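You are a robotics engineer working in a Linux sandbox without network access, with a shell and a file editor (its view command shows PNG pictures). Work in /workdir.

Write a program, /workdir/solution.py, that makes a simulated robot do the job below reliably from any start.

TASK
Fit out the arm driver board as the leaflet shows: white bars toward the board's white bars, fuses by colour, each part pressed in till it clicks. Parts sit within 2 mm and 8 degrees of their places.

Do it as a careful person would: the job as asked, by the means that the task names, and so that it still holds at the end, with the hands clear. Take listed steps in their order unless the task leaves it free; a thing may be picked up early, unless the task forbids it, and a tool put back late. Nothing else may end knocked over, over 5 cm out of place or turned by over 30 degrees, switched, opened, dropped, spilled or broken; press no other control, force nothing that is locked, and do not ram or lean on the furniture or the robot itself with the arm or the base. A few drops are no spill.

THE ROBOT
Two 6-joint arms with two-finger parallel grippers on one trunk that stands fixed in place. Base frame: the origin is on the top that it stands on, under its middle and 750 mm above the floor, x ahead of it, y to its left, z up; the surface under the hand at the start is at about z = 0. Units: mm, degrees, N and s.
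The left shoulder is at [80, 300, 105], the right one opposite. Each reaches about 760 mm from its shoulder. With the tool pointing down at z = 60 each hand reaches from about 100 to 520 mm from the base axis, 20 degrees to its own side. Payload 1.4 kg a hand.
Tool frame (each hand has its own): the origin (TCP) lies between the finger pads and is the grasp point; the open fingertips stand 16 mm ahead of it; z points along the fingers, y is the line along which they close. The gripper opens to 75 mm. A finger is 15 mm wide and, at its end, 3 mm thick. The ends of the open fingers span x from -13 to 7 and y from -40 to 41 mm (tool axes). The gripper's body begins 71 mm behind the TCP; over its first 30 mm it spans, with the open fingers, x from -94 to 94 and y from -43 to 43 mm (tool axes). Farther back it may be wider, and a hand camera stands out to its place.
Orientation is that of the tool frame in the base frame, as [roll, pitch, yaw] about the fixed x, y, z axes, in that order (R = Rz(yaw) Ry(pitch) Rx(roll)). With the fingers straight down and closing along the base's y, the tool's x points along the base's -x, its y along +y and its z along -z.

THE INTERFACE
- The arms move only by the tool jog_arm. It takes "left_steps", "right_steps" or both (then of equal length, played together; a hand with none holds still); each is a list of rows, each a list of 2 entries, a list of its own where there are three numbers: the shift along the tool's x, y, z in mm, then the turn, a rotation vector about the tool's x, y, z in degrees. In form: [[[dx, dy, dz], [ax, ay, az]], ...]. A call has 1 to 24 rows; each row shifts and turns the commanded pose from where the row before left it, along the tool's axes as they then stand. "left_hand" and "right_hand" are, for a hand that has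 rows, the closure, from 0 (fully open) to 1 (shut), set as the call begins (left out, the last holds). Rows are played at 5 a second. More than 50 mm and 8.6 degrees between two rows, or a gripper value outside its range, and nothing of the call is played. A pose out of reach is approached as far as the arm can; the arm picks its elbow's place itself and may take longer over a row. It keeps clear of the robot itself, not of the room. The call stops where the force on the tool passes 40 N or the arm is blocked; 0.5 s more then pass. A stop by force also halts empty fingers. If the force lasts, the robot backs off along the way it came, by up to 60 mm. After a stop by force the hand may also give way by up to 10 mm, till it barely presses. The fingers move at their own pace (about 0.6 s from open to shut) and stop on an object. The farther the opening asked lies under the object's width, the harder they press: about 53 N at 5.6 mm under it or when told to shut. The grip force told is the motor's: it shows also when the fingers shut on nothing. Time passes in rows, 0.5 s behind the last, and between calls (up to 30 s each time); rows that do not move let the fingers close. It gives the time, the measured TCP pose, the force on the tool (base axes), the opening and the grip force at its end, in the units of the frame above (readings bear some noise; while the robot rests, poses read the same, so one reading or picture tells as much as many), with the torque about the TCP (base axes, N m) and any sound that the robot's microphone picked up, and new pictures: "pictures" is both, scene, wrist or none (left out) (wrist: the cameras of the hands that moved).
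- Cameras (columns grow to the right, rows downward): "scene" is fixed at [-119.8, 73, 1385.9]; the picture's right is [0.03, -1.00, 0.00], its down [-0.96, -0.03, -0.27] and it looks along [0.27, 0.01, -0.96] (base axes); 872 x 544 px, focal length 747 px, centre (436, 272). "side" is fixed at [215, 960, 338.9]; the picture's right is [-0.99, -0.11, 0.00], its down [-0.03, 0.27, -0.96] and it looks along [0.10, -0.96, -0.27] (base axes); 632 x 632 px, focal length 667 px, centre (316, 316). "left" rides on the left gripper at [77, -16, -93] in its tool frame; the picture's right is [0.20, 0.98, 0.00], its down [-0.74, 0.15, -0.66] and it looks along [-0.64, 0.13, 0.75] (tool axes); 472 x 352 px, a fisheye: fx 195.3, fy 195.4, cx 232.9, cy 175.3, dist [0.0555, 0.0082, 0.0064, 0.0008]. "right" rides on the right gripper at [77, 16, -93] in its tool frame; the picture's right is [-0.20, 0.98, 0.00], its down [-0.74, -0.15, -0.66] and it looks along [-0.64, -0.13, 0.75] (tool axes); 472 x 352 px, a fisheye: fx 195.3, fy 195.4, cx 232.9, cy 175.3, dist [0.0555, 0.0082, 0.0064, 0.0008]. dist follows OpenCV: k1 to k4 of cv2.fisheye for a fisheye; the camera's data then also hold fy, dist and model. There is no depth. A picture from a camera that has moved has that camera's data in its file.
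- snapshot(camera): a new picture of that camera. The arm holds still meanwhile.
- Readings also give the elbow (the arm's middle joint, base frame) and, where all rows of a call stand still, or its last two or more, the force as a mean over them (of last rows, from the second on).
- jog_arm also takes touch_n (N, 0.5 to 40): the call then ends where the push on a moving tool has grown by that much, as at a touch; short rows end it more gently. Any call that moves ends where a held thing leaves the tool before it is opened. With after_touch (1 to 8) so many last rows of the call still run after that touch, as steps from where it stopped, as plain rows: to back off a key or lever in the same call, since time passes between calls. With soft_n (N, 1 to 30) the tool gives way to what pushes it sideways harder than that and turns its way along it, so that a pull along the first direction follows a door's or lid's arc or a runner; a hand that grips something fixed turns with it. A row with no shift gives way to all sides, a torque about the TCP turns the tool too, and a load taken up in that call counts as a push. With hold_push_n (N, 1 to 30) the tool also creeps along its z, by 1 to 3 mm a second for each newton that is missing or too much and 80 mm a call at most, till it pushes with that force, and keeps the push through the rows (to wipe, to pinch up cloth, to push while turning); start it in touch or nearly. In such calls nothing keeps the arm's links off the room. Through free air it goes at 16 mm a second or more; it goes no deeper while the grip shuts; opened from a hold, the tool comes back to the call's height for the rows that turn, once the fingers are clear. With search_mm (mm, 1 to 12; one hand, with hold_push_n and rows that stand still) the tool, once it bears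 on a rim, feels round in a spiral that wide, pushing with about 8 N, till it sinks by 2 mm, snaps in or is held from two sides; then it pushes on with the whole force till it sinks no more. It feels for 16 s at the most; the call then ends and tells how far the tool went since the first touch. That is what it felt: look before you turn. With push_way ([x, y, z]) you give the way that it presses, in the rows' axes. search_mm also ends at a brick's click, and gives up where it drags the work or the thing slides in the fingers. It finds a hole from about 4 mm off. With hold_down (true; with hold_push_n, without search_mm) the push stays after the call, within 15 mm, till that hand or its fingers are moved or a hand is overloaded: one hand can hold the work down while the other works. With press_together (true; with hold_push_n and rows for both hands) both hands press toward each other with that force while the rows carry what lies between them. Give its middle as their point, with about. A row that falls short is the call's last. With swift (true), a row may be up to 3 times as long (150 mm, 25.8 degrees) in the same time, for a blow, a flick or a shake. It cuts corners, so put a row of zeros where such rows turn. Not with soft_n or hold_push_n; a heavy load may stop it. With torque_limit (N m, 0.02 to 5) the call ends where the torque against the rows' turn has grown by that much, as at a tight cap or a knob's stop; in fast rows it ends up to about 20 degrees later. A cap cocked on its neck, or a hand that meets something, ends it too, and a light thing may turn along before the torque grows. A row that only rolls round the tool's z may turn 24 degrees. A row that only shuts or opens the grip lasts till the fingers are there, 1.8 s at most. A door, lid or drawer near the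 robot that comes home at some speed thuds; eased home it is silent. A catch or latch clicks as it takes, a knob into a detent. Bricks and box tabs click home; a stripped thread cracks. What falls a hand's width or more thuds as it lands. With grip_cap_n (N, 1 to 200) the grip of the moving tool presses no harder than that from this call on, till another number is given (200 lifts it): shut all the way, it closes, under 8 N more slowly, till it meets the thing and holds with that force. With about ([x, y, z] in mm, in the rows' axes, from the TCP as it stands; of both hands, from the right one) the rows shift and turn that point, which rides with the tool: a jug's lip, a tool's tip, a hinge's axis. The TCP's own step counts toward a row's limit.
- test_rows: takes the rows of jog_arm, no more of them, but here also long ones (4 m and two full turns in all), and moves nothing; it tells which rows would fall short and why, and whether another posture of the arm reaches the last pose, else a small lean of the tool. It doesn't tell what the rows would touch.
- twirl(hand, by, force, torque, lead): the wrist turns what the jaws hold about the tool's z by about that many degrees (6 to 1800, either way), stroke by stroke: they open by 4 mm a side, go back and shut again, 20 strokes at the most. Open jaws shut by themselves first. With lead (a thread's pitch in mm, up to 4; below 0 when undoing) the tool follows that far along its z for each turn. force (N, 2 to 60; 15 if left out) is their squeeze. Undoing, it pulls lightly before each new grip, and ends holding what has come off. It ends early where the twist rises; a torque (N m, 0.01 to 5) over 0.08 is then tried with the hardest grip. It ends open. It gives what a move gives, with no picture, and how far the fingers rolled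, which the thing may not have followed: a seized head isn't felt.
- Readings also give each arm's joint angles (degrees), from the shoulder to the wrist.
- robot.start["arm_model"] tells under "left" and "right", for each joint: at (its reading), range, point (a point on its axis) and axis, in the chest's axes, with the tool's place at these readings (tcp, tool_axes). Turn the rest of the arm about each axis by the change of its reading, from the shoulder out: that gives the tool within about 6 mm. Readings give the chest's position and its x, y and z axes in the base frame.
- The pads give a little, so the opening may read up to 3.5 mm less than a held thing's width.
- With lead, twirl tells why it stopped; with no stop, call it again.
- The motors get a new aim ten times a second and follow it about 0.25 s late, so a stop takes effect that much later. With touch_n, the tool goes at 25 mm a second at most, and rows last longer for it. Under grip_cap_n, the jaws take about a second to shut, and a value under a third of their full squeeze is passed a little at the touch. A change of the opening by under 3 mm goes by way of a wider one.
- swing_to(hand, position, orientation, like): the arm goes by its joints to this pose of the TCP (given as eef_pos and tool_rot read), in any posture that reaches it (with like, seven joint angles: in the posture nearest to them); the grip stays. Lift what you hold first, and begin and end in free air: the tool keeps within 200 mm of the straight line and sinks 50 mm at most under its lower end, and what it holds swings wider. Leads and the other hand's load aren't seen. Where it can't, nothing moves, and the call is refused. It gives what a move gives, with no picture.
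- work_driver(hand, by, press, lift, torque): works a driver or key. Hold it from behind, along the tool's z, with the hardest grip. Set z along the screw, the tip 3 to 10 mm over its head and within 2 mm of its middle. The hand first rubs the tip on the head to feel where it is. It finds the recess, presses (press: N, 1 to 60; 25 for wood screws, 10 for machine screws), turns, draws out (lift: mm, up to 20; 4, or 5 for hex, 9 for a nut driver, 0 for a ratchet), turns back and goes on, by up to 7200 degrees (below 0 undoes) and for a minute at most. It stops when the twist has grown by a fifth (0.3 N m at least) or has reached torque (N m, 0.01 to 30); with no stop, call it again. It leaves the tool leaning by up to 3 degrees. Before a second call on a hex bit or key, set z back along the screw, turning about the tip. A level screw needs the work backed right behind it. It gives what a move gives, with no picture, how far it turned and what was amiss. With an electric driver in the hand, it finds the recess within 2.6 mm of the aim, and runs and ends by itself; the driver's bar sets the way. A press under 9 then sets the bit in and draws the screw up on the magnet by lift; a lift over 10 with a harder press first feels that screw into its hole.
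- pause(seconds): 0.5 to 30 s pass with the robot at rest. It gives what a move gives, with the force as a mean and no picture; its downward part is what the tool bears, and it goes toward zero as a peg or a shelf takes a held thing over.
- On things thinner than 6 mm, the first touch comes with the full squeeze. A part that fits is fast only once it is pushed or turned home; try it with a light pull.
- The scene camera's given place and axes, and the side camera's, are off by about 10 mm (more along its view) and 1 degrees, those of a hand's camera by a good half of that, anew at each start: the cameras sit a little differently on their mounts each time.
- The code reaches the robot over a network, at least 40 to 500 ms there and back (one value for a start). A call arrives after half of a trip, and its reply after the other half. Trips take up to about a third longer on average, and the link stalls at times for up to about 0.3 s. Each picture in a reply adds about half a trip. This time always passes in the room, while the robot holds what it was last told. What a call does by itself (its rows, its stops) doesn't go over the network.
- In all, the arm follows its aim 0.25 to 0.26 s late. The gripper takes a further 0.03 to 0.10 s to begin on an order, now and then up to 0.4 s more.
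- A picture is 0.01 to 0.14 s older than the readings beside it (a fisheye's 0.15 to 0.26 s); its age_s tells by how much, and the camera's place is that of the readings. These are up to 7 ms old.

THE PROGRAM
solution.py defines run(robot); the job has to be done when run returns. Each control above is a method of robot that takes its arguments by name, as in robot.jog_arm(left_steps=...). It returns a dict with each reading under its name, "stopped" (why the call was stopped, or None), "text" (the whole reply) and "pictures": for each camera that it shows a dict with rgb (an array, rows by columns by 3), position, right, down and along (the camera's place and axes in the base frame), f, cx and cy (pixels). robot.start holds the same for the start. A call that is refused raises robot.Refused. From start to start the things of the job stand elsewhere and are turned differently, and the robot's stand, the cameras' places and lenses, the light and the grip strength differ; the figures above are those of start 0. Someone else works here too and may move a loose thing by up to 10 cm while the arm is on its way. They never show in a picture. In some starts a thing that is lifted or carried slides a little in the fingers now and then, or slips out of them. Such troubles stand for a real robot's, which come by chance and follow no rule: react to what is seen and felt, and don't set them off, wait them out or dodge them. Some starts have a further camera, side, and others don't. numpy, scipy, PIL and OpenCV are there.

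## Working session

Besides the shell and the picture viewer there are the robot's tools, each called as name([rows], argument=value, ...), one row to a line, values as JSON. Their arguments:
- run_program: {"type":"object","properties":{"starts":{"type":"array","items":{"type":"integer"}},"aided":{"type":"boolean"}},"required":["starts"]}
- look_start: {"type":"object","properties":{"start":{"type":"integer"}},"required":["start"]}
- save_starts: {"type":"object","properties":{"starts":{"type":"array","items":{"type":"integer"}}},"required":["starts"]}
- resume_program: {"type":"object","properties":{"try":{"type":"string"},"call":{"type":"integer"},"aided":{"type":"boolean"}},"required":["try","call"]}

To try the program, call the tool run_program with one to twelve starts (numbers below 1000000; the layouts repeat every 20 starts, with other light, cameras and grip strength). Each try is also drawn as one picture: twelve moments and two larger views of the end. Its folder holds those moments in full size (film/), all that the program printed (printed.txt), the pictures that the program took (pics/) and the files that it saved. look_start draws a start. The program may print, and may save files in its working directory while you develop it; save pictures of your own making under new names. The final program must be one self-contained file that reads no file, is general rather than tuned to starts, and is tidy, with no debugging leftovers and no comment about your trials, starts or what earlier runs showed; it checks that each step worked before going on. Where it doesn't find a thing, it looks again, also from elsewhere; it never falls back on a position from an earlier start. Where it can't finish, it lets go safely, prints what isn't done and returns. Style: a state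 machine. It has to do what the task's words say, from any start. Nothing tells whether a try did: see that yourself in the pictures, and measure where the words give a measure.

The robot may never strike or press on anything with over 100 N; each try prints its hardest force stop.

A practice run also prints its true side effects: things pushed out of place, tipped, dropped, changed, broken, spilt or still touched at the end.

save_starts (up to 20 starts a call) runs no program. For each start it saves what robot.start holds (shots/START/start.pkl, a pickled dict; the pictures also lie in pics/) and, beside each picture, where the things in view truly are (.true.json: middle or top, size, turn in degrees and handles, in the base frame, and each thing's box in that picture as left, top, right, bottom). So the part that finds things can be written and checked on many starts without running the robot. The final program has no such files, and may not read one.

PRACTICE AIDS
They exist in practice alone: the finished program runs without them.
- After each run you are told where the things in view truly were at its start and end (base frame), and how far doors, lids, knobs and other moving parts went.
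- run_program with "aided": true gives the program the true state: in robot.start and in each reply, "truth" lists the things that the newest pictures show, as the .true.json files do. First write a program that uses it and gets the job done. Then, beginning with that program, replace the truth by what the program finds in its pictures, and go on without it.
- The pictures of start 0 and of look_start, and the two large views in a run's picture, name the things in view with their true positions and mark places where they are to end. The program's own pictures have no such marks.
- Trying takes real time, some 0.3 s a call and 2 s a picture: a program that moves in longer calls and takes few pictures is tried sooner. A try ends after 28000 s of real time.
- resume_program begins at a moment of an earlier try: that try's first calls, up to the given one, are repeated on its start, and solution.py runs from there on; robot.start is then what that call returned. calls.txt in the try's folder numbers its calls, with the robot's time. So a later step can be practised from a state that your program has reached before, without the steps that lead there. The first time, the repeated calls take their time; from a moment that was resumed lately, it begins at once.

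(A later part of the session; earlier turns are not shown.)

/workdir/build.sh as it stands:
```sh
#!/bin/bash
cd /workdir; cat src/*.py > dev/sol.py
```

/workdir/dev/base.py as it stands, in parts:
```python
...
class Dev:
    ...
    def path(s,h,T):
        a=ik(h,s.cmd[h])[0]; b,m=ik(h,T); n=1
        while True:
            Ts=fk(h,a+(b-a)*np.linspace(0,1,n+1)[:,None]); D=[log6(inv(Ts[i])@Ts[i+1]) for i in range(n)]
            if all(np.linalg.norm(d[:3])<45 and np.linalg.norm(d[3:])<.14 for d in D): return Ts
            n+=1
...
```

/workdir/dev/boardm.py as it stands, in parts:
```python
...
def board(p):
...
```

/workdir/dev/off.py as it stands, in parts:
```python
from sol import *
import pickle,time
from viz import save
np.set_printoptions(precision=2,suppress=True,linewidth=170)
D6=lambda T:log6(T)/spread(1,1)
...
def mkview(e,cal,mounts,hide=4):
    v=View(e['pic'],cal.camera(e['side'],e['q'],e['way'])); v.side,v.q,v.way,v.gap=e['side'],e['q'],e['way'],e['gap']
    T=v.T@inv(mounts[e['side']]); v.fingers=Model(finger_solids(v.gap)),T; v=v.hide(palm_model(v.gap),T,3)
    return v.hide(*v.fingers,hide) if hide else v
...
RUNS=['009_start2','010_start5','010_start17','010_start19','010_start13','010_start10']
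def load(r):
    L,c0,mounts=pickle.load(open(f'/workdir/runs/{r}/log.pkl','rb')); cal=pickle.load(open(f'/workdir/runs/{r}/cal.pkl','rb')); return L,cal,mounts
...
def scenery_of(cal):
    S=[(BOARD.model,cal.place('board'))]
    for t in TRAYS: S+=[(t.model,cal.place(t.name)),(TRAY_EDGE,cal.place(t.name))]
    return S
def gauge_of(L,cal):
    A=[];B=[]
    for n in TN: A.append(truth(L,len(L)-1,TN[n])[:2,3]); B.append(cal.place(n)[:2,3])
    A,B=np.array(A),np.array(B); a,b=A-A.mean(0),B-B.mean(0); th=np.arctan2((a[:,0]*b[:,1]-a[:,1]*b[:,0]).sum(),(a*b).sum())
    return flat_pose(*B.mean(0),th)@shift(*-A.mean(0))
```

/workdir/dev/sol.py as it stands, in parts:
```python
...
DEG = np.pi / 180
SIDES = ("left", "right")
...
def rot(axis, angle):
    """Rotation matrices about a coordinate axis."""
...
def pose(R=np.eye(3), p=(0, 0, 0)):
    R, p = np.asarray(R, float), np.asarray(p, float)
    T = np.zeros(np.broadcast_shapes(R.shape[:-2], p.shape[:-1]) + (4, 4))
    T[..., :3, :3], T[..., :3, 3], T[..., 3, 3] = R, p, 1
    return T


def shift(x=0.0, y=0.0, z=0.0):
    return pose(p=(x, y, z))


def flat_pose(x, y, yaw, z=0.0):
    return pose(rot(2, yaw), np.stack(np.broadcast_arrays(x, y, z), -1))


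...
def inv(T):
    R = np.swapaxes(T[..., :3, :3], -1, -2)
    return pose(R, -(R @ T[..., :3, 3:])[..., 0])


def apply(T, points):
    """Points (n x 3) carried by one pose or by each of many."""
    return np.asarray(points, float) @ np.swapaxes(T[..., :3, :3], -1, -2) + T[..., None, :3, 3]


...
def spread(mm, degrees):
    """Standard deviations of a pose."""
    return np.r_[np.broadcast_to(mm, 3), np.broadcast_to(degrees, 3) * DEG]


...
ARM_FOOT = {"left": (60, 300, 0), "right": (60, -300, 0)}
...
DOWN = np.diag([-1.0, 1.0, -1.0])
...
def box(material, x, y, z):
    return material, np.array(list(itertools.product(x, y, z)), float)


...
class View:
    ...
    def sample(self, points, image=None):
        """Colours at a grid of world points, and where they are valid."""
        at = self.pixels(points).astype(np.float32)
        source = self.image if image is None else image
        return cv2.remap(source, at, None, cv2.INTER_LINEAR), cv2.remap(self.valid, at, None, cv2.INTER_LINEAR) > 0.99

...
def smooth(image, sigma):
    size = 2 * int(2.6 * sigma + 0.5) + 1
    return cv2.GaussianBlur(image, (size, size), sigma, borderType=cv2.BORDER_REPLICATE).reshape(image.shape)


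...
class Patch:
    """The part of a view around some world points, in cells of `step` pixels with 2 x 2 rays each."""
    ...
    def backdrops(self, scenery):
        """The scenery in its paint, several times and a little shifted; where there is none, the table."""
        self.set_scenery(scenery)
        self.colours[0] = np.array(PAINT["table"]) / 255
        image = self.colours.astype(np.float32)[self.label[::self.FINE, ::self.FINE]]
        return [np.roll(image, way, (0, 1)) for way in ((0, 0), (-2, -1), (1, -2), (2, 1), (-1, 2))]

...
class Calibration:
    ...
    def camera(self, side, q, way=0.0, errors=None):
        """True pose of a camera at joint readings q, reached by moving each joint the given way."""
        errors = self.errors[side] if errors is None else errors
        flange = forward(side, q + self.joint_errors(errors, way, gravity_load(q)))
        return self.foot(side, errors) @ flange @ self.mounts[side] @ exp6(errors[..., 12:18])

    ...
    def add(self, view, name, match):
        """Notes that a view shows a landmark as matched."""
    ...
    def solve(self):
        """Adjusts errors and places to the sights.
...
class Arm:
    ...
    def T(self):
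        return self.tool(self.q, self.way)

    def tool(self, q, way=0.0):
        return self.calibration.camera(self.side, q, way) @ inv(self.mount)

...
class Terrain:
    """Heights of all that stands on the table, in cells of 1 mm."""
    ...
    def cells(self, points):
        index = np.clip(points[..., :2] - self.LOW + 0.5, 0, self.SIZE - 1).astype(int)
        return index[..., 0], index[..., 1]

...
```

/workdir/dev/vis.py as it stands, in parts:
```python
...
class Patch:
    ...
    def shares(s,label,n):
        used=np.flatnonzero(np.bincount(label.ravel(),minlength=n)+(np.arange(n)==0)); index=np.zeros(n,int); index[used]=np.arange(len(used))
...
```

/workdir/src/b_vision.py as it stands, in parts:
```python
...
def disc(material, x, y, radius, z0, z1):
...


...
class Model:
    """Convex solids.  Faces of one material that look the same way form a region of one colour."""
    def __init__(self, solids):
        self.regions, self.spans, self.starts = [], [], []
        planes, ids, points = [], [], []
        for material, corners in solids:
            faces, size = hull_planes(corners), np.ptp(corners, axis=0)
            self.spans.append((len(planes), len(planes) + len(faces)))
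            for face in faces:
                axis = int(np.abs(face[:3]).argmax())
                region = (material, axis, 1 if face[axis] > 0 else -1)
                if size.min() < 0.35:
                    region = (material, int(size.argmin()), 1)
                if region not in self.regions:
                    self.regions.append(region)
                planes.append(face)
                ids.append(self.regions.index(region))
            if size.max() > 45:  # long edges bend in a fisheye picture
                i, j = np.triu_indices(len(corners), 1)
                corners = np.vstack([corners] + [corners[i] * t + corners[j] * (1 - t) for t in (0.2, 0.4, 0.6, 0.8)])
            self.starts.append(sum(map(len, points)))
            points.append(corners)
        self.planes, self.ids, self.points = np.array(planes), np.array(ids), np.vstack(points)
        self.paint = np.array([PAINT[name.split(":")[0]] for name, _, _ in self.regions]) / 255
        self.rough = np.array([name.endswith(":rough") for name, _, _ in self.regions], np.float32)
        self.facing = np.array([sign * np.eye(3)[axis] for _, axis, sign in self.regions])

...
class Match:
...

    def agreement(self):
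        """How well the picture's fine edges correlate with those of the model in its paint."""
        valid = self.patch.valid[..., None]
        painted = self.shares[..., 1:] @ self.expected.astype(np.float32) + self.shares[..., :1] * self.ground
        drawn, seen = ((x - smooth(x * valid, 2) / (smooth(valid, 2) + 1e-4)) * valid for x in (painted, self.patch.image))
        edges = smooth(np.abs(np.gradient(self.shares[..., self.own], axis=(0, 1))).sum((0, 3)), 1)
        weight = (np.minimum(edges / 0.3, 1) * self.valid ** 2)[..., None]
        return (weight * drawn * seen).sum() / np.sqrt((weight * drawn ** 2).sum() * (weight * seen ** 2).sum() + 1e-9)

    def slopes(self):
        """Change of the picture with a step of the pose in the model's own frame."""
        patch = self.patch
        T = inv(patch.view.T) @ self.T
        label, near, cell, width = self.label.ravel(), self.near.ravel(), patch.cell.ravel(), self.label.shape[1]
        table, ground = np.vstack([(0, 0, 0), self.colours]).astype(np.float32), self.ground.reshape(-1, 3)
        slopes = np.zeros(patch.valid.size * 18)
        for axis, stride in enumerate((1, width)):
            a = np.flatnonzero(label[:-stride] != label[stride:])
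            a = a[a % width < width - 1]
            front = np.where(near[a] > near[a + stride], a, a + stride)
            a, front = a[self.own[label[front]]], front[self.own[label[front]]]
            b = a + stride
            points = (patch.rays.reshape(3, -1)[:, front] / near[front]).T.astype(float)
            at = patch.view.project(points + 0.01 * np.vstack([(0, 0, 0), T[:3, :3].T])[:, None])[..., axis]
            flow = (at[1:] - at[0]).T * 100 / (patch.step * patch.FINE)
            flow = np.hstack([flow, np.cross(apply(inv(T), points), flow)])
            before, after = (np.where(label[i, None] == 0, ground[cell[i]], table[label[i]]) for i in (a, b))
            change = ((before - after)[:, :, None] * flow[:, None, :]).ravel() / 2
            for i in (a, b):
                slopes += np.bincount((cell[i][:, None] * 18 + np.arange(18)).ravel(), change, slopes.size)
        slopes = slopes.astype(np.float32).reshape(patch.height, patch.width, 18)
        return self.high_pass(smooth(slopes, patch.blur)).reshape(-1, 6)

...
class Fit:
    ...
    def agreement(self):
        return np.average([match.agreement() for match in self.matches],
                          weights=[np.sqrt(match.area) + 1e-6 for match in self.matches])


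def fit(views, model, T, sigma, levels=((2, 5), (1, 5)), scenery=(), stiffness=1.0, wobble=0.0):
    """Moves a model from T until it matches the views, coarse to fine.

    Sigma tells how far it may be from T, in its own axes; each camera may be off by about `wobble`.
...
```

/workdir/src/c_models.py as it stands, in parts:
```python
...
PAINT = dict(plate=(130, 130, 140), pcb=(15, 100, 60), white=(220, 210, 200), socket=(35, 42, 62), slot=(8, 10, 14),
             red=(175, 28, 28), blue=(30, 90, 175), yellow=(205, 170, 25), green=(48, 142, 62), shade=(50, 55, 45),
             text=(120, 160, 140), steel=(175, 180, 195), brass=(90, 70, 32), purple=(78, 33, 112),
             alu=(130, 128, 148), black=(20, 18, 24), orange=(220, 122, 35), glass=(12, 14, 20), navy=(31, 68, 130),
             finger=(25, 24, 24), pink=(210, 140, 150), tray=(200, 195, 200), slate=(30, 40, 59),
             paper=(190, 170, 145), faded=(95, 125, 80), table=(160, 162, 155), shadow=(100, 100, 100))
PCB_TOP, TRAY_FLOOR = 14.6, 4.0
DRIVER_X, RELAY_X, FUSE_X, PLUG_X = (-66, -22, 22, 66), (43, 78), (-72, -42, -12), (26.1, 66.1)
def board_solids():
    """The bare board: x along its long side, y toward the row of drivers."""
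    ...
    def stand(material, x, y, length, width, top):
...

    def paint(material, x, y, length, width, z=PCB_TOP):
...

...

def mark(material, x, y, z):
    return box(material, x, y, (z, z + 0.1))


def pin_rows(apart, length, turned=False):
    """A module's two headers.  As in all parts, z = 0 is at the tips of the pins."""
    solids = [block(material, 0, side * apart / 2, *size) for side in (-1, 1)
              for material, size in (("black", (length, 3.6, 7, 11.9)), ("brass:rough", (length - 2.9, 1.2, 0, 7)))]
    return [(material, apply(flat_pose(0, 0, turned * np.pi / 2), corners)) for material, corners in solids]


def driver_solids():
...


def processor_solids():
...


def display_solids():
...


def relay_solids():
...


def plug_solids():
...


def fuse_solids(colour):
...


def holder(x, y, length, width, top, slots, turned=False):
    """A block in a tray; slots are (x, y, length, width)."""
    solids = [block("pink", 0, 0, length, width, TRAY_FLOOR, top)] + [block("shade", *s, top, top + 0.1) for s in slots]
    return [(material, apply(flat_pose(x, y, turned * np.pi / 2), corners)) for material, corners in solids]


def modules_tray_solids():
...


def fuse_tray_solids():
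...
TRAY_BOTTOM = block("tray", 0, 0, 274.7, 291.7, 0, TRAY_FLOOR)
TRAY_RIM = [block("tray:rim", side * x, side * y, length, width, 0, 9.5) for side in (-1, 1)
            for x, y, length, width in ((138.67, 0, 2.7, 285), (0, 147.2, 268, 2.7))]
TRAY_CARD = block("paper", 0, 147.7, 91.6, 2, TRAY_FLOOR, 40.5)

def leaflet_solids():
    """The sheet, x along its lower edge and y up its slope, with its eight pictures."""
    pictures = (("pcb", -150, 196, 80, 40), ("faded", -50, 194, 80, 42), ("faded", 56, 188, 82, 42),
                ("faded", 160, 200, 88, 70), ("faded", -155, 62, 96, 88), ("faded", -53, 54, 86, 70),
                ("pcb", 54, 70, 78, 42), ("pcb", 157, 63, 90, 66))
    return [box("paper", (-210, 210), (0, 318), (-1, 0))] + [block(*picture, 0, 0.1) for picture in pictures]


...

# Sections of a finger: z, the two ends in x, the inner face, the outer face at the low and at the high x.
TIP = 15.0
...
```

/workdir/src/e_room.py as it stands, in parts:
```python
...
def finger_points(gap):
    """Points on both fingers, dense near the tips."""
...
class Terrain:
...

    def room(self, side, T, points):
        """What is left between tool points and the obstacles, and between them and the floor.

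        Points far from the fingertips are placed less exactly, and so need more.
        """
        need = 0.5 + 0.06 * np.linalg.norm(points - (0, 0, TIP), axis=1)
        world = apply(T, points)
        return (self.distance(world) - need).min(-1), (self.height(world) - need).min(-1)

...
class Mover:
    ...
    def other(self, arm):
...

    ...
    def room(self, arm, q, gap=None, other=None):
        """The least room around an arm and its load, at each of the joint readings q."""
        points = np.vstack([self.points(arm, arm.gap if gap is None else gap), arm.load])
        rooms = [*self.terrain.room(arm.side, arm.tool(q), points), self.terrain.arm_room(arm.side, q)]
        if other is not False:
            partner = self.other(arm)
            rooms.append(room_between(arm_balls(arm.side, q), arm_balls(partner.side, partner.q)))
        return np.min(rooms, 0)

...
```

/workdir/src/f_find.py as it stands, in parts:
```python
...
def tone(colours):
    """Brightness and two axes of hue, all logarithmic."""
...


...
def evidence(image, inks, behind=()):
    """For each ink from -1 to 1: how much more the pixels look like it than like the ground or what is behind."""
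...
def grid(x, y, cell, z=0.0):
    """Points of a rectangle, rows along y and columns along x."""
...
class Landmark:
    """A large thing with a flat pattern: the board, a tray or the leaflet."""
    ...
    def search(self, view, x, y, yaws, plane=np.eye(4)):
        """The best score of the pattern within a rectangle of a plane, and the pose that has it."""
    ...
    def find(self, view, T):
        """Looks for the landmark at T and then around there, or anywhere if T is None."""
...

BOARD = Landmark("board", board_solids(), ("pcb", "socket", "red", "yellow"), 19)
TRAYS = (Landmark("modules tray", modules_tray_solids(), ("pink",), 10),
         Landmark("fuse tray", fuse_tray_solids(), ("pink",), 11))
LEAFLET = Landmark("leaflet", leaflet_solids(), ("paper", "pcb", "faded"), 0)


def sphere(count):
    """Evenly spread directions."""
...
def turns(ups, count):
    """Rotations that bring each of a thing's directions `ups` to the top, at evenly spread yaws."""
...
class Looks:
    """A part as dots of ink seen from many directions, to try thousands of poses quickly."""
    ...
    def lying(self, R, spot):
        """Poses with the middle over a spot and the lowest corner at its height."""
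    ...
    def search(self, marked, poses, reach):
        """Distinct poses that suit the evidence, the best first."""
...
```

View /workdir/tmp/a.png

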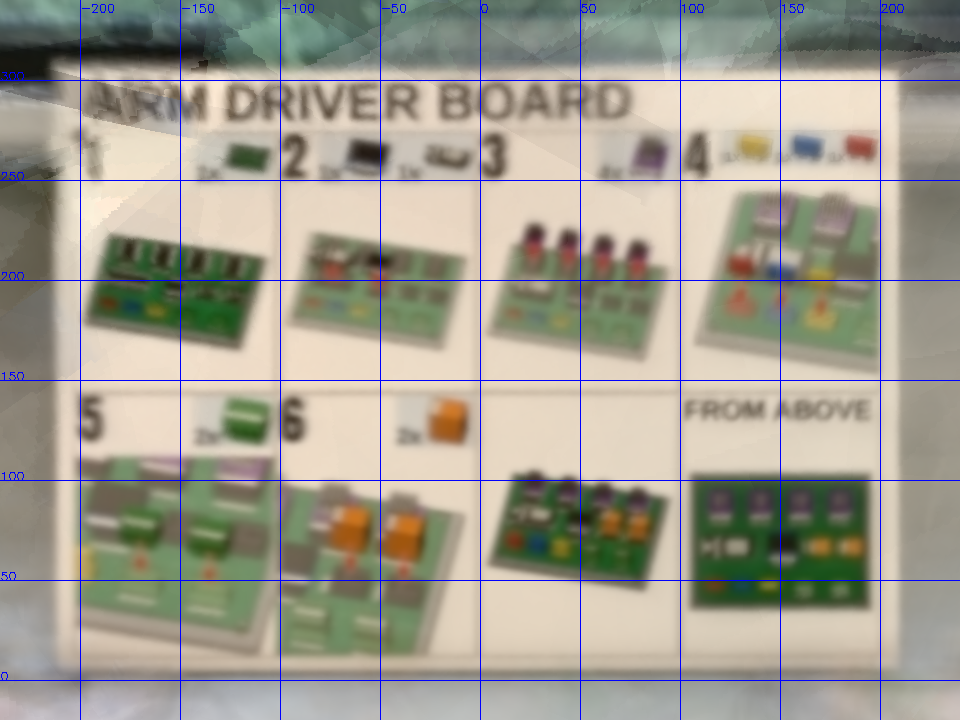

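```bash
cd /workdir; export OMP_NUM_THREADS=1 OPENBLAS_NUM_THREADS=1; python - <<'EOF'
s=open('src/c_models.py').read()
a=s.index('def leaflet_solids'); b=s.index('# Sections of a finger')
s=s[:a]+'''# The leaflet's green pictures, x along its lower edge and y up its slope, and the slices that cover its stand.
LEAFLET_PICTURES = ((-152, 196, 80, 45), (-52, 196, 80, 45), (48, 193, 80, 48), (157, 200, 84, 76),
                    (-155, 65, 94, 85), (-58, 55, 90, 80), (49, 74, 80, 46), (150, 69, 90, 67))
LEAFLET_SLOPE = pose(rot(0, 60 * DEG))
LEAFLET_SLICES = [box("paper", (-218, 218), (y - 8, 200), (0, min(1.73 * y + 14, 270)))[1] for y in range(0, 156, 6)]

'''+s[b:]
s=s.replace("paper=(190, 170, 145), faded=(95, 125, 80), table","paper=(190, 170, 145), table")
open('src/c_models.py','w').write(s)
s=open('src/f_find.py').read()
s=s.replace('''LEAFLET = Landmark("leaflet", leaflet_solids(), ("paper", "pcb", "faded"), 0)
''','''

def find_leaflet(views):
    """The pose of the leaflet's lower edge, or None: where the views agree on its pattern of green."""
    cell, best = 6, (0.45, None)
    sheet, band = grid((-210, 210), (6, 300), cell), grid((-540, 640), (6, 300), cell)
    pattern = np.any([(abs(sheet[..., :2] - (x, y)) < (length / 2, width / 2)).all(-1)
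                      for x, y, length, width in LEAFLET_PICTURES], 0).astype(np.float32)
    greens = [np.clip(tone(view.image) @ np.float32((0, -0.87, 0.5)), 0, 0.2) for view in views]
    for x in range(420, 600, 6):
        edge = flat_pose(x, 0, -90 * DEG)
        green, valid = map(np.array, zip(*(view.sample(apply(edge @ LEAFLET_SLOPE, band), image)
                                           for view, image in zip(views, greens))))
        mean = ((green * valid).sum(0) / (valid.sum(0) + 1)).astype(np.float32)
        scores = cv2.matchTemplate(mean, pattern, cv2.TM_CCOEFF_NORMED)[0]
        if scores.max() > best[0]:
            best = scores.max(), edge @ shift(-330 + cell * scores.argmax())
    print(best[0]) #DEV
    return best[1]
''')
open('src/f_find.py','w').write(s)
EOF
./build.sh; cat > tmp/l.py <<'EOF'
import sys; sys.path.insert(0,'/workdir/dev')
from off import *
ims=[]
INK=dict(driver=('purple',15,7),display=('glass',15,8),processor=('slate',15,7),relay=('orange',22,7),terminal=('green',17,6),red=('red',5,4),blue=('blue',5,4),yellow=('yellow',5,4))
for r in RUNS:
    L,cal,mounts=load(r); Gg=gauge_of(L,cal); t=[t for e in L for t in e['truth'] if 'leaflet' in t['name']][0]
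    V=[mkview(e,cal,mounts) for e in L if e['tag'] in('survey','board','tray')]; t0=time.time(); T=find_leaflet(V); print(r,len(V),(inv(Gg)@T)[:2,3]+(98,0)-t['centre'][:2],'%.1fs'%(time.time()-t0)); t0=time.time()
    S=scenery_of(cal); inks=[v[0] for v in INK.values()]
    ter=Terrain([],[box('',(-60,60),(-60,60),(0,300))[1]]+[apply(T,c) for c in LEAFLET_SLICES]+[apply(P,c) for M,P in S for c in np.split(M.points,M.starts[1:])])
    G0=grid((60,620),(-720,640),3.); tot=np.zeros(G0.shape[:2]+(len(inks),)); W=np.zeros(G0.shape[:2])
    for v in V:
        P=Patch(v,apply(v.T,sphere(200)*100),999,1); E=evidence(P.image,inks,P.backdrops(S))
        ray=v.T[:3,3]-G0-(0,0,12); d=np.linalg.norm(ray,axis=-1); clear=np.ones(d.shape,bool)
        for k in(10,25,45,70,100,140,190):
            p=G0+(0,0,12)+ray*np.minimum(k/d,1)[...,None]; clear&=p[...,2]>ter.layers[ter.cells(p)+(1,)]
        w=v.sample(G0+(0,0,12))[1]*clear*(195/d)**2*(ray[...,2]/d)**2; W+=w
        for j,(ink,h,sg) in enumerate(INK.values()): tot[...,j]+=w*np.maximum(v.sample(G0+(0,0,h),E[...,j])[0],0)
    tot/=W[...,None]+.15; tot*=(ter.layers[ter.cells(G0)+(0,)]<15)[...,None]
    parts={(t['name'],tuple(t['centre'])):t for e in L[:len(V)] for t in e['truth'] if 'size' in t and max(t['size'])<60}; print('   %.1fs'%(time.time()-t0))
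    for j,(k,(ink,h,sg)) in enumerate(INK.items()):
        m=smooth(tot[...,j].astype(np.float32),sg/3); pk=np.argwhere((m==cv2.dilate(m,np.ones((19,19))))&(m>.05)); pk=sorted(pk,key=lambda p:-m[tuple(p)])[:7]; s=''
        for p in pk:
            xy=apply(inv(Gg),[G0[tuple(p)]])[0,:2]; n=min(parts.values(),key=lambda t:np.linalg.norm(xy-t['centre'][:2])); d=np.linalg.norm(xy-n['centre'][:2])
            s+=' %.2f'%m[tuple(p)]+(f'({d:.0f})' if k in n['name'] and d<25 else '['+(n['name'][:9] if d<25 else '%d,%d'%tuple(xy))+']')
        print('   ',k,s)
EOF
python tmp/l.py
```

```text
0.73286927
009_start2 26 [6.68 2.22] 0.5s
   7.1s
    driver  0.38(14) 0.31(9) 0.29(5) 0.15(3) 0.10[80,-287] 0.07[71,360] 0.06[64,273]
    display  0.66[76,300] 0.62[89,-302] 0.17(17) 0.12[black pro] 0.12[332,-565] 0.12[395,-584] 0.10[378,432]
    processor  0.69[80,-290] 0.41[77,306] 0.38[400,573] 0.34[393,477] 0.31[184,545] 0.30[377,-566] 0.29[295,598]
    relay  0.60(3) 0.36(4) 0.24[56,-614] 0.14[yellow fu] 0.10[purple dr]
    terminal  0.41[335,-607] 0.39(2) 0.35[377,-605] 0.32(5) 0.22[331,-691] 0.13[524,14]
    red  0.69[299,-601] 0.61(6) 0.59(7) 0.18[orange re] 0.14[orange re] 0.13[71,342] 0.13[426,144]
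    blue  0.87[267,499] 0.87[213,476] 0.84[295,547] 0.76[363,483] 0.73[334,595] 0.68[217,593] 0.68(6)
    yellow  0.60(7) 0.34[56,-602] 0.34[orange re] 0.21[orange re] 0.13[55,-719] 0.11[purple dr]
0.75011593
010_start5 26 [-7.59  2.36] 0.5s
   6.8s
    driver  0.46(3) 0.30(12) 0.25(7) 0.21(8)
    display  0.71[80,-294] 0.69[71,296] 0.26[141,599] 0.26[177,-474] 0.26[340,-626] 0.22[213,558] 0.21[132,-474]
    processor  0.45[80,299] 0.28[342,579] 0.27[348,612] 0.26[228,555] 0.26[80,-291] 0.26[180,551] 0.25[328,-671]
    relay  0.53[436,-721] 0.48(7) 0.47(3) 0.46[241,-722] 0.39[526,-721] 0.17[82,-723] 0.16[yellow fu]
    terminal  0.46[green plu] 0.43[green plu] 0.42(4) 0.24[319,-653] 0.17(4) 0.05[565,-217]
    red  0.61[201,-501] 0.58(21) 0.48(7) 0.46[244,-662] 0.15[373,-239] 0.15[orange re] 0.14[304,-164]
    blue  0.81[345,561] 0.78[162,-501] 0.76[189,599] 0.74[336,636] 0.73[117,-507] 0.73[255,621] 0.69[303,603]
    yellow  0.75(3) 0.28[orange re] 0.24[orange re] 0.12[442,-721] 0.11[526,-721] 0.10[331,-722]
0.7684786
010_start17 26 [-7.42 -1.63] 0.4s
   6.6s
    driver  0.36(6) 0.35(7) 0.33(5) 0.14(3)
    display  0.72[82,-302] 0.47[81,300] 0.44[257,-612] 0.39[160,496] 0.28[354,-650] 0.23(4) 0.13[72,-699]
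    processor  0.36[344,-605] 0.35[395,408] 0.35[240,563] 0.34[408,508] 0.32[75,288] 0.31[275,-618] 0.29[361,474]
    relay  0.49(3) 0.48(4) 0.19[yellow fu] 0.12[71,-636] 0.07[purple dr] 0.06[252,-681] 0.06[626,-332]
    terminal  0.32[378,-662] 0.29(2) 0.24[330,-698] 0.23[332,-635] 0.15(2)
    red  0.54(25) 0.54[297,-672] 0.52(2) 0.16[343,-311] 0.15[purple dr] 0.15[335,-392] 0.15[80,369]
    blue  0.85[292,467] 0.85[352,483] 0.84[315,518] 0.80[402,505] 0.79[244,449] 0.74[237,566] 0.62(5)
    yellow  0.75(3) 0.26[orange re] 0.23[orange re] 0.10[purple dr]
0.72783
010_start19 26 [-9.65  0.28] 0.5s
   6.7s
    driver  0.34(7) 0.34(10) 0.32(10) 0.26(5) 0.13[71,381] 0.07[77,294] 0.07[74,-287]
    display  0.67[62,315] 0.67[86,-308] 0.24(8) 0.12[266,408] 0.12[black pro] 0.12[167,63] 0.10[182,480]
    processor  0.74[74,306] 0.70[77,-290] 0.45[68,381] 0.32[194,525] 0.30[377,-611] 0.28[182,486] 0.28[272,408]
    relay  0.59(1) 0.59(10) 0.13[yellow fu] 0.10[62,-626]
    terminal  0.42(3) 0.41[335,-644] 0.38[380,-650] 0.33(6)
    red  0.57(5) 0.52(5) 0.45[296,-650] 0.16[orange re] 0.09[orange re] 0.08[428,105] 0.07[359,-383]
    blue  0.88[278,471] 0.87[227,438] 0.83[329,528] 0.77(1) 0.56(11) 0.54[170,-659] 0.27(13)
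    yellow  0.68(4) 0.36[orange re] 0.30[orange re]
0.7221654
010_start13 26 [-7.62  1.72] 0.5s
   6.6s
    driver  0.41(8) 0.38(5) 0.36(5) 0.28(11)
    display  0.77[80,-301] 0.71[79,295] 0.19[335,-614] 0.13[374,-613] 0.12[197,82] 0.11[139,-717] 0.10[266,407]
    processor  0.51[74,-289] 0.50[70,289] 0.46[341,-611] 0.25[353,537] 0.25[405,517] 0.24[257,-615] 0.23[398,409]
    relay  0.62(3) 0.57(3) 0.09[yellow fu]
    terminal  0.37(3) 0.35(4) 0.31[336,-662] 0.27[381,-661]
    red  0.58(9) 0.54(9) 0.41(6) 0.20[424,-387] 0.15[orange re] 0.14[352,-392] 0.14[426,-309]
    blue  0.91[273,473] 0.90[201,484] 0.89[349,453] 0.89[220,430] 0.87[356,526] 0.87[215,559] 0.81[395,406]
    yellow  0.47(5) 0.40[orange re] 0.33[orange re]
0.7536826
010_start10 26 [ 0.4  -1.64] 0.4s
   6.6s
    driver  0.43(11) 0.40(5) 0.38(10) 0.38(8) 0.10[82,-229] 0.06[86,-367] 0.06[387,-712]
    display  0.80[68,-274] 0.52[80,295] 0.24[340,435] 0.21(5) 0.20[336,-701] 0.17[375,-701] 0.16[134,-685]
    processor  0.61[79,-235] 0.46[86,-364] 0.44[336,-704] 0.44[355,429] 0.35[258,-702] 0.27[312,-119] 0.27[77,283]
    relay  0.40(4) 0.40(13) 0.13[72,-721] 0.13[yellow fu]
    terminal  0.32(7) 0.24(3) 0.18[288,-101] 0.10[298,-191] 0.08[299,-272] 0.07[346,-254]
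    red  0.58(5) 0.23[262,83] 0.18[343,105] 0.16[341,21] 0.16[260,17] 0.14[428,31] 0.13[427,112]
    blue  0.87[212,347] 0.87[208,407] 0.87[217,449] 0.87[266,326] 0.76[383,301] 0.72[383,340] 0.68(1)
    yellow  0.58(7) 0.32[398,-610] 0.29[orange re]
```

```bash
cd /workdir; export OMP_NUM_THREADS=1 OPENBLAS_NUM_THREADS=1; python - <<'EOF'
s=open('src/b_vision.py').read()
a=s.index('    def agreement(self):\n        """How well the picture'); b=s.index('    def slopes(self):')
s=s[:a]+'''    def edges(self, *images):
        """A weight that is high along the model's edges, and the fine detail of the images."""
        valid = self.patch.valid[..., None]
        lines = smooth(np.abs(np.gradient(self.shares[..., self.own], axis=(0, 1))).sum((0, 3)), 1)
        details = [(image - smooth(image * valid, 2) / (smooth(valid, 2) + 1e-4)) * valid for image in images]
        return np.minimum(lines / 0.3, 1) * self.valid ** 2, *details

    def agreement(self):
        """How well the picture's edges correlate with those of the model in its paint."""
        painted = self.shares[..., 1:] @ self.expected.astype(np.float32) + self.shares[..., :1] * self.ground
        weight, drawn, seen = self.edges(painted, self.patch.image)
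        both, first, second = ((weight * (a * b).sum(-1)).sum() for a, b in ((drawn, seen), (drawn, drawn), (seen, seen)))
        return both / np.sqrt(first * second + 1e-9)

    def explained(self):
        """How much of the picture's edges the model accounts for, by their length and contrast."""
        weight, seen, rest = self.edges(self.patch.image, self.rest.astype(np.float32))
        before, after = (np.log1p((detail ** 2).sum(-1) / 0.04 ** 2) for detail in (seen, rest))
        view = self.patch.view
        return (weight * (before - after)).sum() * np.linalg.norm(view.T[:3, 3] - self.T[:3, 3]) / view.focal[0]

'''+s[b:]
s=s.replace('''                          weights=[np.sqrt(match.area) + 1e-6 for match in self.matches])
''','''                          weights=[np.sqrt(match.area) + 1e-6 for match in self.matches])

    @property
    def explained(self):
        return np.mean([match.explained() for match in self.matches])
''')
s=s.replace('''        self.paint = np.array([PAINT''','''        self.solids = [corners for _, corners in solids]
        self.paint = np.array([PAINT''')
open('src/b_vision.py','w').write(s)
s=open('src/c_models.py').read()
s=s.replace('''def mark(material, x, y, z):''','''def moved(T, solids):
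    return [(material, apply(T, corners)) for material, corners in solids]


def mark(material, x, y, z):''')
s=s.replace("    return [(material, apply(flat_pose(0, 0, turned * np.pi / 2), corners)) for material, corners in solids]","    return moved(flat_pose(0, 0, turned * np.pi / 2), solids)")
s=s.replace("    return [(material, apply(flat_pose(x, y, turned * np.pi / 2), corners)) for material, corners in solids]","    return moved(flat_pose(x, y, turned * np.pi / 2), solids)")
open('src/c_models.py','w').write(s)
EOF
cat > src/g_parts.py <<'EOF'


# ---------------------------------------------------------------------- parts

@dataclass
class Faces:
    """Two opposite faces of a part that the fingers can close on, along its x (axis 0) or its y (axis 1)."""
    axis: int
    width: float
    middle: tuple
    depths: tuple           # how far the fingertips may reach past the middle, the best first
    cost: float = 0.0
    leans: tuple = (0, 180)  # of the fingers, from straight above the part
    lowest: float = -np.inf  # the fingers keep above this level of the part


@dataclass
class Grasp:
    """The tool's pose in a part's frame."""
    T: np.ndarray
    width: float
    cost: float


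def grasps_on(faces):
    points = finger_points(faces.width)
    for lean, turn, (rank, depth) in itertools.product(range(-165, 181, 15), (0, 2), enumerate(faces.depths)):
        R = rot(2, (turn + 1 - faces.axis) * np.pi / 2) @ DOWN @ rot(1, lean * DEG)
        T = pose(R, faces.middle) @ shift(0.3 * depth, 0, depth - TIP)
        lift = max(faces.lowest - apply(T, points)[:, 2].min(), 0)
        if faces.leans[0] <= abs(lean) <= faces.leans[1] and lift < 3:
            yield Grasp(shift(z=lift) @ T, faces.width, faces.cost + 0.3 * rank + 0.1 * lift)


class Kind:
    """A kind of part: how it looks, how it can be held and where it goes on the board."""

    ANY_TURN = turns(sphere(60), 20)

    def __init__(self, name, solids, colours, faces, seats, up=(0, 0, 1)):
        self.name, self.solids, self.colours, self.model = name, solids, colours, Model(solids)
        self.looks = Looks(solids, sorted({material.split(":")[0] for material, _ in solids}))
        self.centre, self.corners, self.radius = self.looks.centre, self.looks.corners, self.looks.radius
        self.grasps = [grasp for pair in faces for grasp in grasps_on(pair)]
        self.seats, self.usual = [shift(*seat) for seat in seats], turns([up], 36)
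        self.keyed = any(material == "white" for material, _ in solids)
        self.height = np.ptp(self.corners @ up)
        about = shift(*max(self.model.solids, key=lambda corners: np.prod(np.ptp(corners, axis=0))).mean(0))
        self.flips = [about @ pose(rot(axis, np.pi)) @ inv(about) for axis in range(3)]

    def middle(self, T):
        return apply(T, [self.centre])[..., 0, :]

    def identify(self, views, spot, reach, scenery):
        """The fit that best explains the views, of a part that lies within reach of a spot."""
        def fitted(T):
            return fit(views, self.model, T, spread(3, 10), ((2, 3), (1, 6)), scenery, stiffness=2, wobble=0.6)

        marked = [self.looks.marks(view, spot + (0, 0, 12), reach + 2, scenery) for view in views]
        fits = [fitted(T) for R, count in ((self.usual, 3), (self.ANY_TURN, 4))
                for T in self.looks.search(marked, self.looks.lying(R, spot), reach)[:count]]
        best = max(fits, key=lambda found: found.explained)
        return max([best] + [fitted(best.T @ flip) for flip in self.flips], key=lambda found: found.explained)


def fuse_kind(colour, x):
    faces = [Faces(1, 4.0, (0, 0, 14.5), (4, 2), leans=(0, 60)),
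             *(Faces(0, 18.4, (0, 0, z), (1.3, 0.6), 0.2, (45, 135)) for z in (9, 7.5))]
    return Kind(colour + " fuse", fuse_solids(colour), (colour,), faces, [(x, -47.6, 18.3)], up=(0, 1, 0))


def leaflet_order():
    """The kinds of part, in the order of the leaflet's steps."""
    dark = ("glass", "navy", "slate")
    display = [Faces(0, 33.8, (0, 0, 12.7), (4, 2.5)), Faces(1, 32.8, (0, 0, 12.7), (4, 2.5)),
               Faces(1, 26, (0, 0, 8), (2,), 0.3, (135, 180))]
    processor = [*(Faces(1, 23.5, (x, 0, 12.7), (4, 2.5), abs(x) / 20) for x in (0, -14, 14)),
                 Faces(0, 55, (0, 0, 12.7), (4, 2.5), 1.0)]
    driver = [Faces(0, 16.8, (0, 3.8, 22), (5, 3), 0, (0, 105), 15), Faces(1, 16, (0, 3.8, 22), (5, 3), 0.2, (0, 105), 15),
              Faces(0, 25.9, (0, 0, 12.7), (4, 2.5), 0.2), Faces(1, 33, (0, 0, 12.7), (4, 2.5), 0.2)]
    relay = [Faces(axis, width, (0, 0, z), (6, 3), 0.2 * (1 - axis) + 0.1 * (z != 25))
             for axis, width in enumerate((22.5, 15.5)) for z in (14, 25, 29)]
    plug = [Faces(axis, width, (0, 0, z), (5, 2.5), 0.2 * (1 - axis) + 0.1 * (z != 18))
            for axis, width in enumerate((21.5, 13.5)) for z in (11, 18)]
    return [Kind("display", display_solids(), dark, display, [(3, -5.6, 16)]),
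            Kind("processor", processor_solids(), dark, processor, [(-56, -5.6, 16)]),
            Kind("driver", driver_solids(), ("purple",), driver, [(x, 41.24, 16) for x in DRIVER_X]),
            *map(fuse_kind, ("red", "blue", "yellow"), FUSE_X),
            Kind("plug", plug_solids(), ("green",), plug, [(x, -47.6, 16.5) for x in PLUG_X]),
            Kind("relay", relay_solids(), ("orange",), relay, [(x, -5.6, 16.4) for x in RELAY_X])]
EOF
cat > src/h_world.py <<'EOF'


# ---------------------------------------------------------------------- world

@dataclass(eq=False)
class Part:
    """A loose part.  Until it has been seen from near, only its place counts, not its turn."""
    kind: Kind
    T: np.ndarray
    score: float
    exact: bool = False

    @property
    def middle(self):
        return self.kind.middle(self.T)


@dataclass(eq=False)
class Seat:
    """A part's place on the board."""
    kind: Kind
    T: np.ndarray
    taken: bool = False


class World:
    """What is known of the things on the table."""

    POLE = box("", (-70, 70), (-70, 70), (0, 300))[1]
    TRAY_EDGE = Model(TRAY_RIM + [TRAY_CARD])
    CELL = 3.0

    def __init__(self, calibration):
        self.calibration, self.kinds = calibration, leaflet_order()
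        self.seats = [Seat(kind, T) for kind in self.kinds for T in kind.seats]
        self.trays = (Landmark("modules tray", modules_tray_solids(), ("pink",), 10),
                      Landmark("fuse tray", fuse_tray_solids(), ("pink",), 11))
        self.leaflet, self.parts = None, []
        self.model_board()

    def model_board(self):
        solids = board_solids()
        for seat in self.seats:
            if seat.taken:
                solids += [(":".join([ink, seat.kind.name, *rest]), corners)
                           for material, corners in moved(seat.T, seat.kind.solids)
                           for ink, *rest in [material.split(":")] if corners[:, 2].max() > 26]
        self.board = Landmark("board", solids, ("pcb", "socket", "red", "yellow", "purple", "orange"), 19)

    def place(self, landmark):
        return self.calibration.place(landmark.name)

    def refresh(self, views):
        """Gives views their cameras' poses by the newest calibration."""
        for view in views:
            T = self.calibration.camera(view.side, view.q, view.way)
            change = T @ inv(view.T)
            view.T, view.scenery = T, [(model, change @ at) for model, at in view.scenery]

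    def register(self, view):
        """Looks for the board and the trays in a view and learns from them.  Returns their fits by name."""
        fits = {}
        for landmark in (self.board, *self.trays):
            before = self.place(landmark)
            found = landmark.find(view, before)
            if found:
                fits[landmark.name] = inv(view.T) @ found.T
                self.calibration.add(view, landmark.name, found)
                self.calibration.solve()
                self.refresh([view])
                if before is not None and landmark in self.trays:
                    self.carry(before, self.place(landmark))
        return {name: view.T @ T for name, T in fits.items()}

    def carry(self, before, after):
        """The parts in a tray go along with it."""
        for part in self.parts:
            if (abs(apply(inv(before), [part.middle])[0, :2]) < TRAY_BOTTOM[1][-1, :2]).all():
                part.T = after @ inv(before) @ part.T

    def fixtures(self):
        """The board and the trays, as models with their poses."""
        pairs = [(landmark.model, self.place(landmark)) for landmark in (self.board, *self.trays)]
        pairs += [(self.TRAY_EDGE, self.place(tray)) for tray in self.trays]
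        return [(model, T) for model, T in pairs if T is not None]

    def scenery(self, without=None):
        return self.fixtures() + [(part.kind.model, part.T) for part in self.parts if part.exact and part is not without]

    def sides(self):
        """The table is known between these y; beyond the trays lie other things."""
        edges = [apply(self.place(tray), TRAY_BOTTOM[1])[:, 1] for tray in self.trays if self.place(tray) is not None]
        return (np.min(edges) - 15, np.max(edges) + 15) if len(edges) == 2 else (0, 0)

    def terrain(self, without=None):
        low, high = self.sides()
        obstacles = [self.POLE, box("", (720, 800), (-950, 950), (0, 300))[1],
                     box("", (10, 800), (high, 950), (0, 88))[1], box("", (10, 800), (-950, low), (0, 42 if low else 88))[1]]
        leaflet = self.leaflet if self.leaflet is not None else flat_pose(455, 0, -90 * DEG) @ np.diag([4, 1, 1, 1])
        obstacles += [apply(leaflet, corners) for corners in LEAFLET_SLICES]
        obstacles += [apply(T, corners) for model, T in self.scenery(without) for corners in model.solids]
        obstacles += [disc("", *part.middle[:2], part.kind.radius + 3, 0, 38)[1]
                      for part in self.parts if not part.exact and part is not without]
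        floors = [apply(self.place(tray), TRAY_BOTTOM[1]) for tray in self.trays if self.place(tray) is not None]
        return Terrain(floors, obstacles)

    def colour_maps(self, views, cells, terrain):
        """For each kind: how much of its colour the views show over each cell of the table."""
        inks = sorted({ink for kind in self.kinds for ink in kind.colours})
        maps, weights, fixtures = np.zeros((len(self.kinds),) + cells.shape[:2], np.float32), 0.15, self.fixtures()
        for view in views:
            weight = view_weight(view, cells + (0, 0, 12), terrain)
            if weight.any():
                patch = Patch(view, cells[weight > 0][::7], 30)
                marks = np.zeros(view.image.shape[:2] + (len(inks),), np.float32)
                marks[patch.low[1]:, patch.low[0]:][:patch.height, :patch.width] = evidence(
                    patch.image, inks, patch.backdrops(fixtures))
                for total, kind in zip(maps, self.kinds):
                    image = np.maximum(marks[..., [inks.index(ink) for ink in kind.colours]].max(-1), 0)
                    total += weight * view.sample(cells + (0, 0, 2 + 0.6 * kind.height), image)[0]
                weights = weights + weight
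        return (maps / weights).astype(np.float32)

    def spot_parts(self, views, x, y):
        """Finds anew the parts that lie within a rectangle of the table."""
        self.parts = [part for part in self.parts if not (x[0] < part.middle[0] < x[1] and y[0] < part.middle[1] < y[1])]
        terrain, cells = self.terrain(), grid(np.add(x, (-30, 30)), np.add(y, (-30, 30)), self.CELL)
        low, high = self.sides()
        free = (terrain.layers[terrain.cells(cells)][..., 0] < 10) | (cells[..., 1] < low) | (cells[..., 1] > high)
        for side in SIDES:
            free &= np.linalg.norm(cells - ARM_FOOT[side], axis=-1) > 60
        found = []
        for kind, colour in zip(self.kinds, self.colour_maps(views, cells, terrain)):
            size = 0.35 * kind.radius / self.CELL
            blobs = (smooth(colour, size) - 1.5 * smooth(colour, 3 * size)) * free
            blobs[(cells[..., 1] < low) | (cells[..., 1] > high)] *= 0.3
            peaks = np.flatnonzero((blobs == cv2.dilate(blobs, np.ones((17, 17)))) & (blobs > 0.02))
            wanted = sum(seat.kind is kind and not seat.taken for seat in self.seats)
            for peak in peaks[np.argsort(-blobs.ravel()[peaks])][:wanted + 3 if wanted else 0]:
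                spot = cells.reshape(-1, 3)[peak] + (0, 0, 0)
                spot[2] = terrain.floor[terrain.cells(spot)]
                weights = np.array([view_weight(view, spot + [[(0, 0, 12)]], terrain).item() for view in views])
                best = [views[i] for i in np.argsort(-weights)[:3] if weights[i] > 0]
                if best:
                    match = kind.identify(best, spot, 12, self.scenery())
                    found.append(Part(kind, match.T, match.agreement * max(match.explained, 0)))
                    found[-1].dev = blobs.ravel()[peak], match.agreement, match.explained #DEV
        for part in sorted(found, key=lambda part: -part.score):
            if part.score > 10 and all(np.linalg.norm((part.middle - other.middle)[:2]) > 20 for other in self.parts):
                self.parts.append(part)
        self.found = found #DEV


def view_weight(view, points, terrain):
    """How sharply and how steeply a view shows a grid of points; zero where they are hidden."""
    rays = view.T[:3, 3] - points
    distance = np.linalg.norm(rays, axis=-1)
    shown = view.sample(points)[1] & terrain.in_sight(points, view.T[:3, 3])
    return shown * (view.focal[0] * rays[..., 2] / distance ** 2) ** 2
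EOF
python - <<'EOF'
s=open('/workdir/src/e_room.py').read()
s=s.replace('''    def room(self, side, T, points):''','''    def in_sight(self, points, eyes):
        """Whether nothing stands between points and eyes, but for what is right at the points."""
        rays = eyes - points
        steps = np.minimum(np.array([22, 30, 40, 52, 68, 90, 120, 160]) / np.linalg.norm(rays, axis=-1)[..., None], 1)
        way = points[..., None, :] + rays[..., None, :] * steps[..., None]
        return (way[..., 2] > self.layers[self.cells(way) + (3,)]).all(-1)

    def room(self, T, points):''').replace("self.terrain.room(arm.side, arm.tool(q), points)","self.terrain.room(arm.tool(q), points)")
open('/workdir/src/e_room.py','w').write(s)
s=open('/workdir/src/f_find.py').read()
s=s.replace("    print(best[0]) #DEV\n","")
s=s.replace('''BOARD = Landmark("board", board_solids(), ("pcb", "socket", "red", "yellow"), 19)
TRAYS = (Landmark("modules tray", modules_tray_solids(), ("pink",), 10),
         Landmark("fuse tray", fuse_tray_solids(), ("pink",), 11))


''','')
open('/workdir/src/f_find.py','w').write(s)
s=open('/workdir/dev/off.py').read()
s=s.replace("import pickle,time","import pickle,time\nBOARD = Landmark('board', board_solids(), ('pcb', 'socket', 'red', 'yellow'), 19)\nTRAYS = (Landmark('modules tray', modules_tray_solids(), ('pink',), 10),Landmark('fuse tray', fuse_tray_solids(), ('pink',), 11))")
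open('/workdir/dev/off.py','w').write(s)
EOF
cat build.sh; ./build.sh; cat > tmp/l.py <<'EOF'
import sys; sys.path.insert(0,'/workdir/dev')
from off import *
for r in [RUNS[int(a)] for a in sys.argv[1:]]:
    L,cal,mounts=load(r); Gg=gauge_of(L,cal); W=World(cal)
    V=[mkview(e,cal,mounts) for e in L if e['tag'] in('survey','board','tray')]; t0=time.time(); W.leaflet=find_leaflet(V); lo,hi=W.sides()
    W.spot_parts(V,(70,620),(lo-80,hi+80)); parts={(t['name'],tuple(t['centre'])):t for e in L[:len(V)] for t in e['truth'] if 'size' in t and max(t['size'])<60}; print(r,'%.1fs'%(time.time()-t0),len(W.parts))
    for k in W.kinds:
        s=''
        for p in sorted(W.found,key=lambda p:-p.score):
            if p.kind is not k: continue
            xy=apply(inv(Gg),[p.middle])[0,:2]; n=min(parts.values(),key=lambda t:np.linalg.norm(xy-t['centre'][:2])); d=np.linalg.norm(xy-n['centre'][:2])
            s+=' '+'*'*(p in W.parts)+'%.2f/%.2f/%.0f'%p.dev+(f'({d:.0f})' if k.name in n['name'] and d<25 else '['+(n['name'][:9] if d<25 else '%d,%d'%tuple(xy))+']')
        print('   ',k.name[:6],s)
EOF
(python tmp/l.py 0 1 2 > tmp/o0 2>&1 & python tmp/l.py 3 4 > tmp/o1 2>&1; wait); cat tmp/o0 tmp/o1
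```

```text
#!/bin/bash
cd /workdir; cat src/*.py > dev/sol.py
009_start2 29.9s 16
    displa  *0.23/0.70/1153(3) *0.25/0.64/335[450,147] 0.22/0.34/-37[blue fuse] 0.07/0.31/-7[purple dr]
    proces  *0.22/0.69/1360(2) *0.06/0.40/577[purple dr] 0.22/0.32/-10[blue disp] 0.16/0.14/-31[blue fuse]
    driver  *0.15/0.85/977(1) *0.16/0.86/757(2) *0.19/0.80/615(1) 0.02/0.53/486[black pro] 0.09/0.51/369(2) 0.02/0.39/232[black pro]
    red fu  *0.34/0.82/523(3) 0.06/0.65/360[orange re] *0.05/0.57/301[350,-256] 0.09/0.47/192[orange re]
    blue f  *0.39/0.80/449(3) 0.18/0.43/234[black pro] 0.13/0.42/205[black pro] 0.10/0.50/156[blue disp]
    yellow  *0.34/0.54/448(3) *0.08/0.55/373[orange re] 0.05/0.41/231[purple dr] 0.12/0.19/233[orange re]
    plug  *0.22/0.88/690(3) *0.22/0.81/570(2)
    relay  *0.19/0.75/947(2) *0.37/0.85/730(3) 0.07/0.28/210[purple dr] 0.08/0.10/5[yellow fu]
010_start5 27.6s 15
    displa  *0.20/0.63/862(2) 0.08/0.58/254[purple dr] 0.10/0.33/117[purple dr] 0.21/0.32/56[blue fuse]
    proces  0.18/0.36/192[blue disp] 0.10/0.35/99[purple dr] 0.06/0.25/78[purple dr] 0.16/0.27/-30[blue fuse]
    driver  *0.14/0.84/688(1) *0.07/0.77/634(2) *0.15/0.84/578(1) *0.27/0.86/542(1)
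    red fu  *0.26/0.72/325(2) 0.07/0.62/315[orange re] *0.07/0.62/245[305,-236] *0.08/0.55/257[299,-154]
    blue f  *0.34/0.69/363(2) 0.19/0.54/321[blue disp] 0.09/0.50/207[purple dr] 0.09/0.51/164[purple dr]
    yellow  *0.43/0.54/342(1) 0.09/0.52/294[orange re] 0.09/0.44/222[orange re]
    plug  *0.10/0.83/659(2) *0.25/0.78/616(3) 0.03/0.17/58[412,-369] 0.02/0.21/19[183,122] 0.02/0.22/-70[159,7]
    relay  *0.26/0.85/778(2) *0.25/0.71/686(1) 0.04/0.38/138[red fuse] 0.09/0.32/118[yellow fu] *0.06/0.22/121[551,-150]
010_start17 28.1s 18
    displa  *0.26/0.90/1241(2) 0.06/0.67/517[purple dr] 0.18/0.38/46[blue fuse] *0.10/0.29/45[425,-545]
    proces  0.06/0.74/345[purple dr] 0.26/0.36/83[blue disp] 0.14/0.28/-46[blue fuse] 0.08/0.19/-47[421,-548]
    driver  *0.17/0.85/784(1) *0.16/0.85/697(1) *0.16/0.93/627(1) *0.08/0.87/595(3)
    red fu  *0.31/0.90/400(2) *0.10/0.68/315[344,-317] 0.08/0.58/249[purple dr] *0.09/0.61/176[339,-400]
    blue f  *0.37/0.72/405(3) 0.10/0.48/243[blue disp] 0.03/0.41/226[purple dr] *0.03/0.26/98[339,-27]
    yellow  *0.43/0.72/337(2) 0.06/0.41/329[purple dr] 0.07/0.41/232[orange re] 0.10/0.47/172[orange re]
    plug  *0.08/0.81/660(1) *0.17/0.85/548(2) *0.02/0.41/148[214,-175]
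    relay  *0.30/0.79/635(3) *0.27/0.28/522(2) *0.05/0.19/95[598,-328] 0.11/0.27/63[yellow fu] 0.05/-0.06/113[594,-323]
010_start19 26.2s 14
    displa  *0.22/0.72/652(6) *0.10/0.32/162[black pro] 0.11/0.14/105[purple dr] 0.24/0.19/-1[blue fuse]
    proces  0.08/0.35/109[purple dr] 0.10/0.24/102[purple dr] 0.22/0.43/47[blue disp] 0.18/0.06/22[blue fuse]
    driver  *0.17/0.86/732(1) *0.14/0.84/702(2) *0.15/0.83/579(1) *0.17/0.81/518(1)
    red fu  *0.33/0.88/435(2) *0.04/0.68/392[358,-385] 0.07/0.62/219[orange re] 0.04/0.33/136[orange re]
    blue f  *0.45/0.65/352(2) 0.06/0.41/228[purple dr] 0.14/0.55/158[blue disp] 0.07/0.34/183[purple dr]
    yellow  *0.41/0.65/338(2) 0.12/0.53/206[orange re] 0.14/0.53/181[orange re]
    plug  *0.21/0.78/747(0) *0.25/0.85/671(1)
    relay  *0.36/0.83/687(2) *0.33/0.82/657(3) 0.08/0.18/65[yellow fu] 0.02/0.15/-11[red fuse]
010_start13 28.4s 16
    displa  *0.26/0.82/975(4) 0.08/0.49/184[purple dr] 0.08/0.30/103[black pro] 0.16/0.12/-94[blue fuse]
    proces  *0.07/0.80/2025(1) 0.07/0.41/190[purple dr] 0.25/0.33/35[blue disp] 0.12/0.02/-103[blue fuse]
    driver  *0.19/0.83/837(1) *0.20/0.90/737(2) *0.22/0.80/624(2) *0.13/0.78/631(2)
    red fu  *0.25/0.67/334(2) *0.09/0.59/263[353,-385] *0.11/0.35/304[428,-384] *0.07/0.22/146[432,-308]
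    blue f  *0.32/0.54/304(3) 0.20/0.30/183[blue disp] 0.06/0.28/193[purple dr] 0.05/-0.15/19[466,-77]
    yellow  0.02/0.40/379[black pro] *0.27/0.43/351(2) 0.12/0.46/143[orange re] 0.12/0.31/97[orange re]
    plug  *0.23/0.85/932(2) *0.18/0.86/904(3) 0.02/0.34/7[279,-123]
    relay  *0.38/0.86/755(3) *0.33/0.79/460(3) 0.03/0.09/50[431,-383] 0.02/0.26/8[278,-431] 0.06/0.02/78[yellow fu]
```

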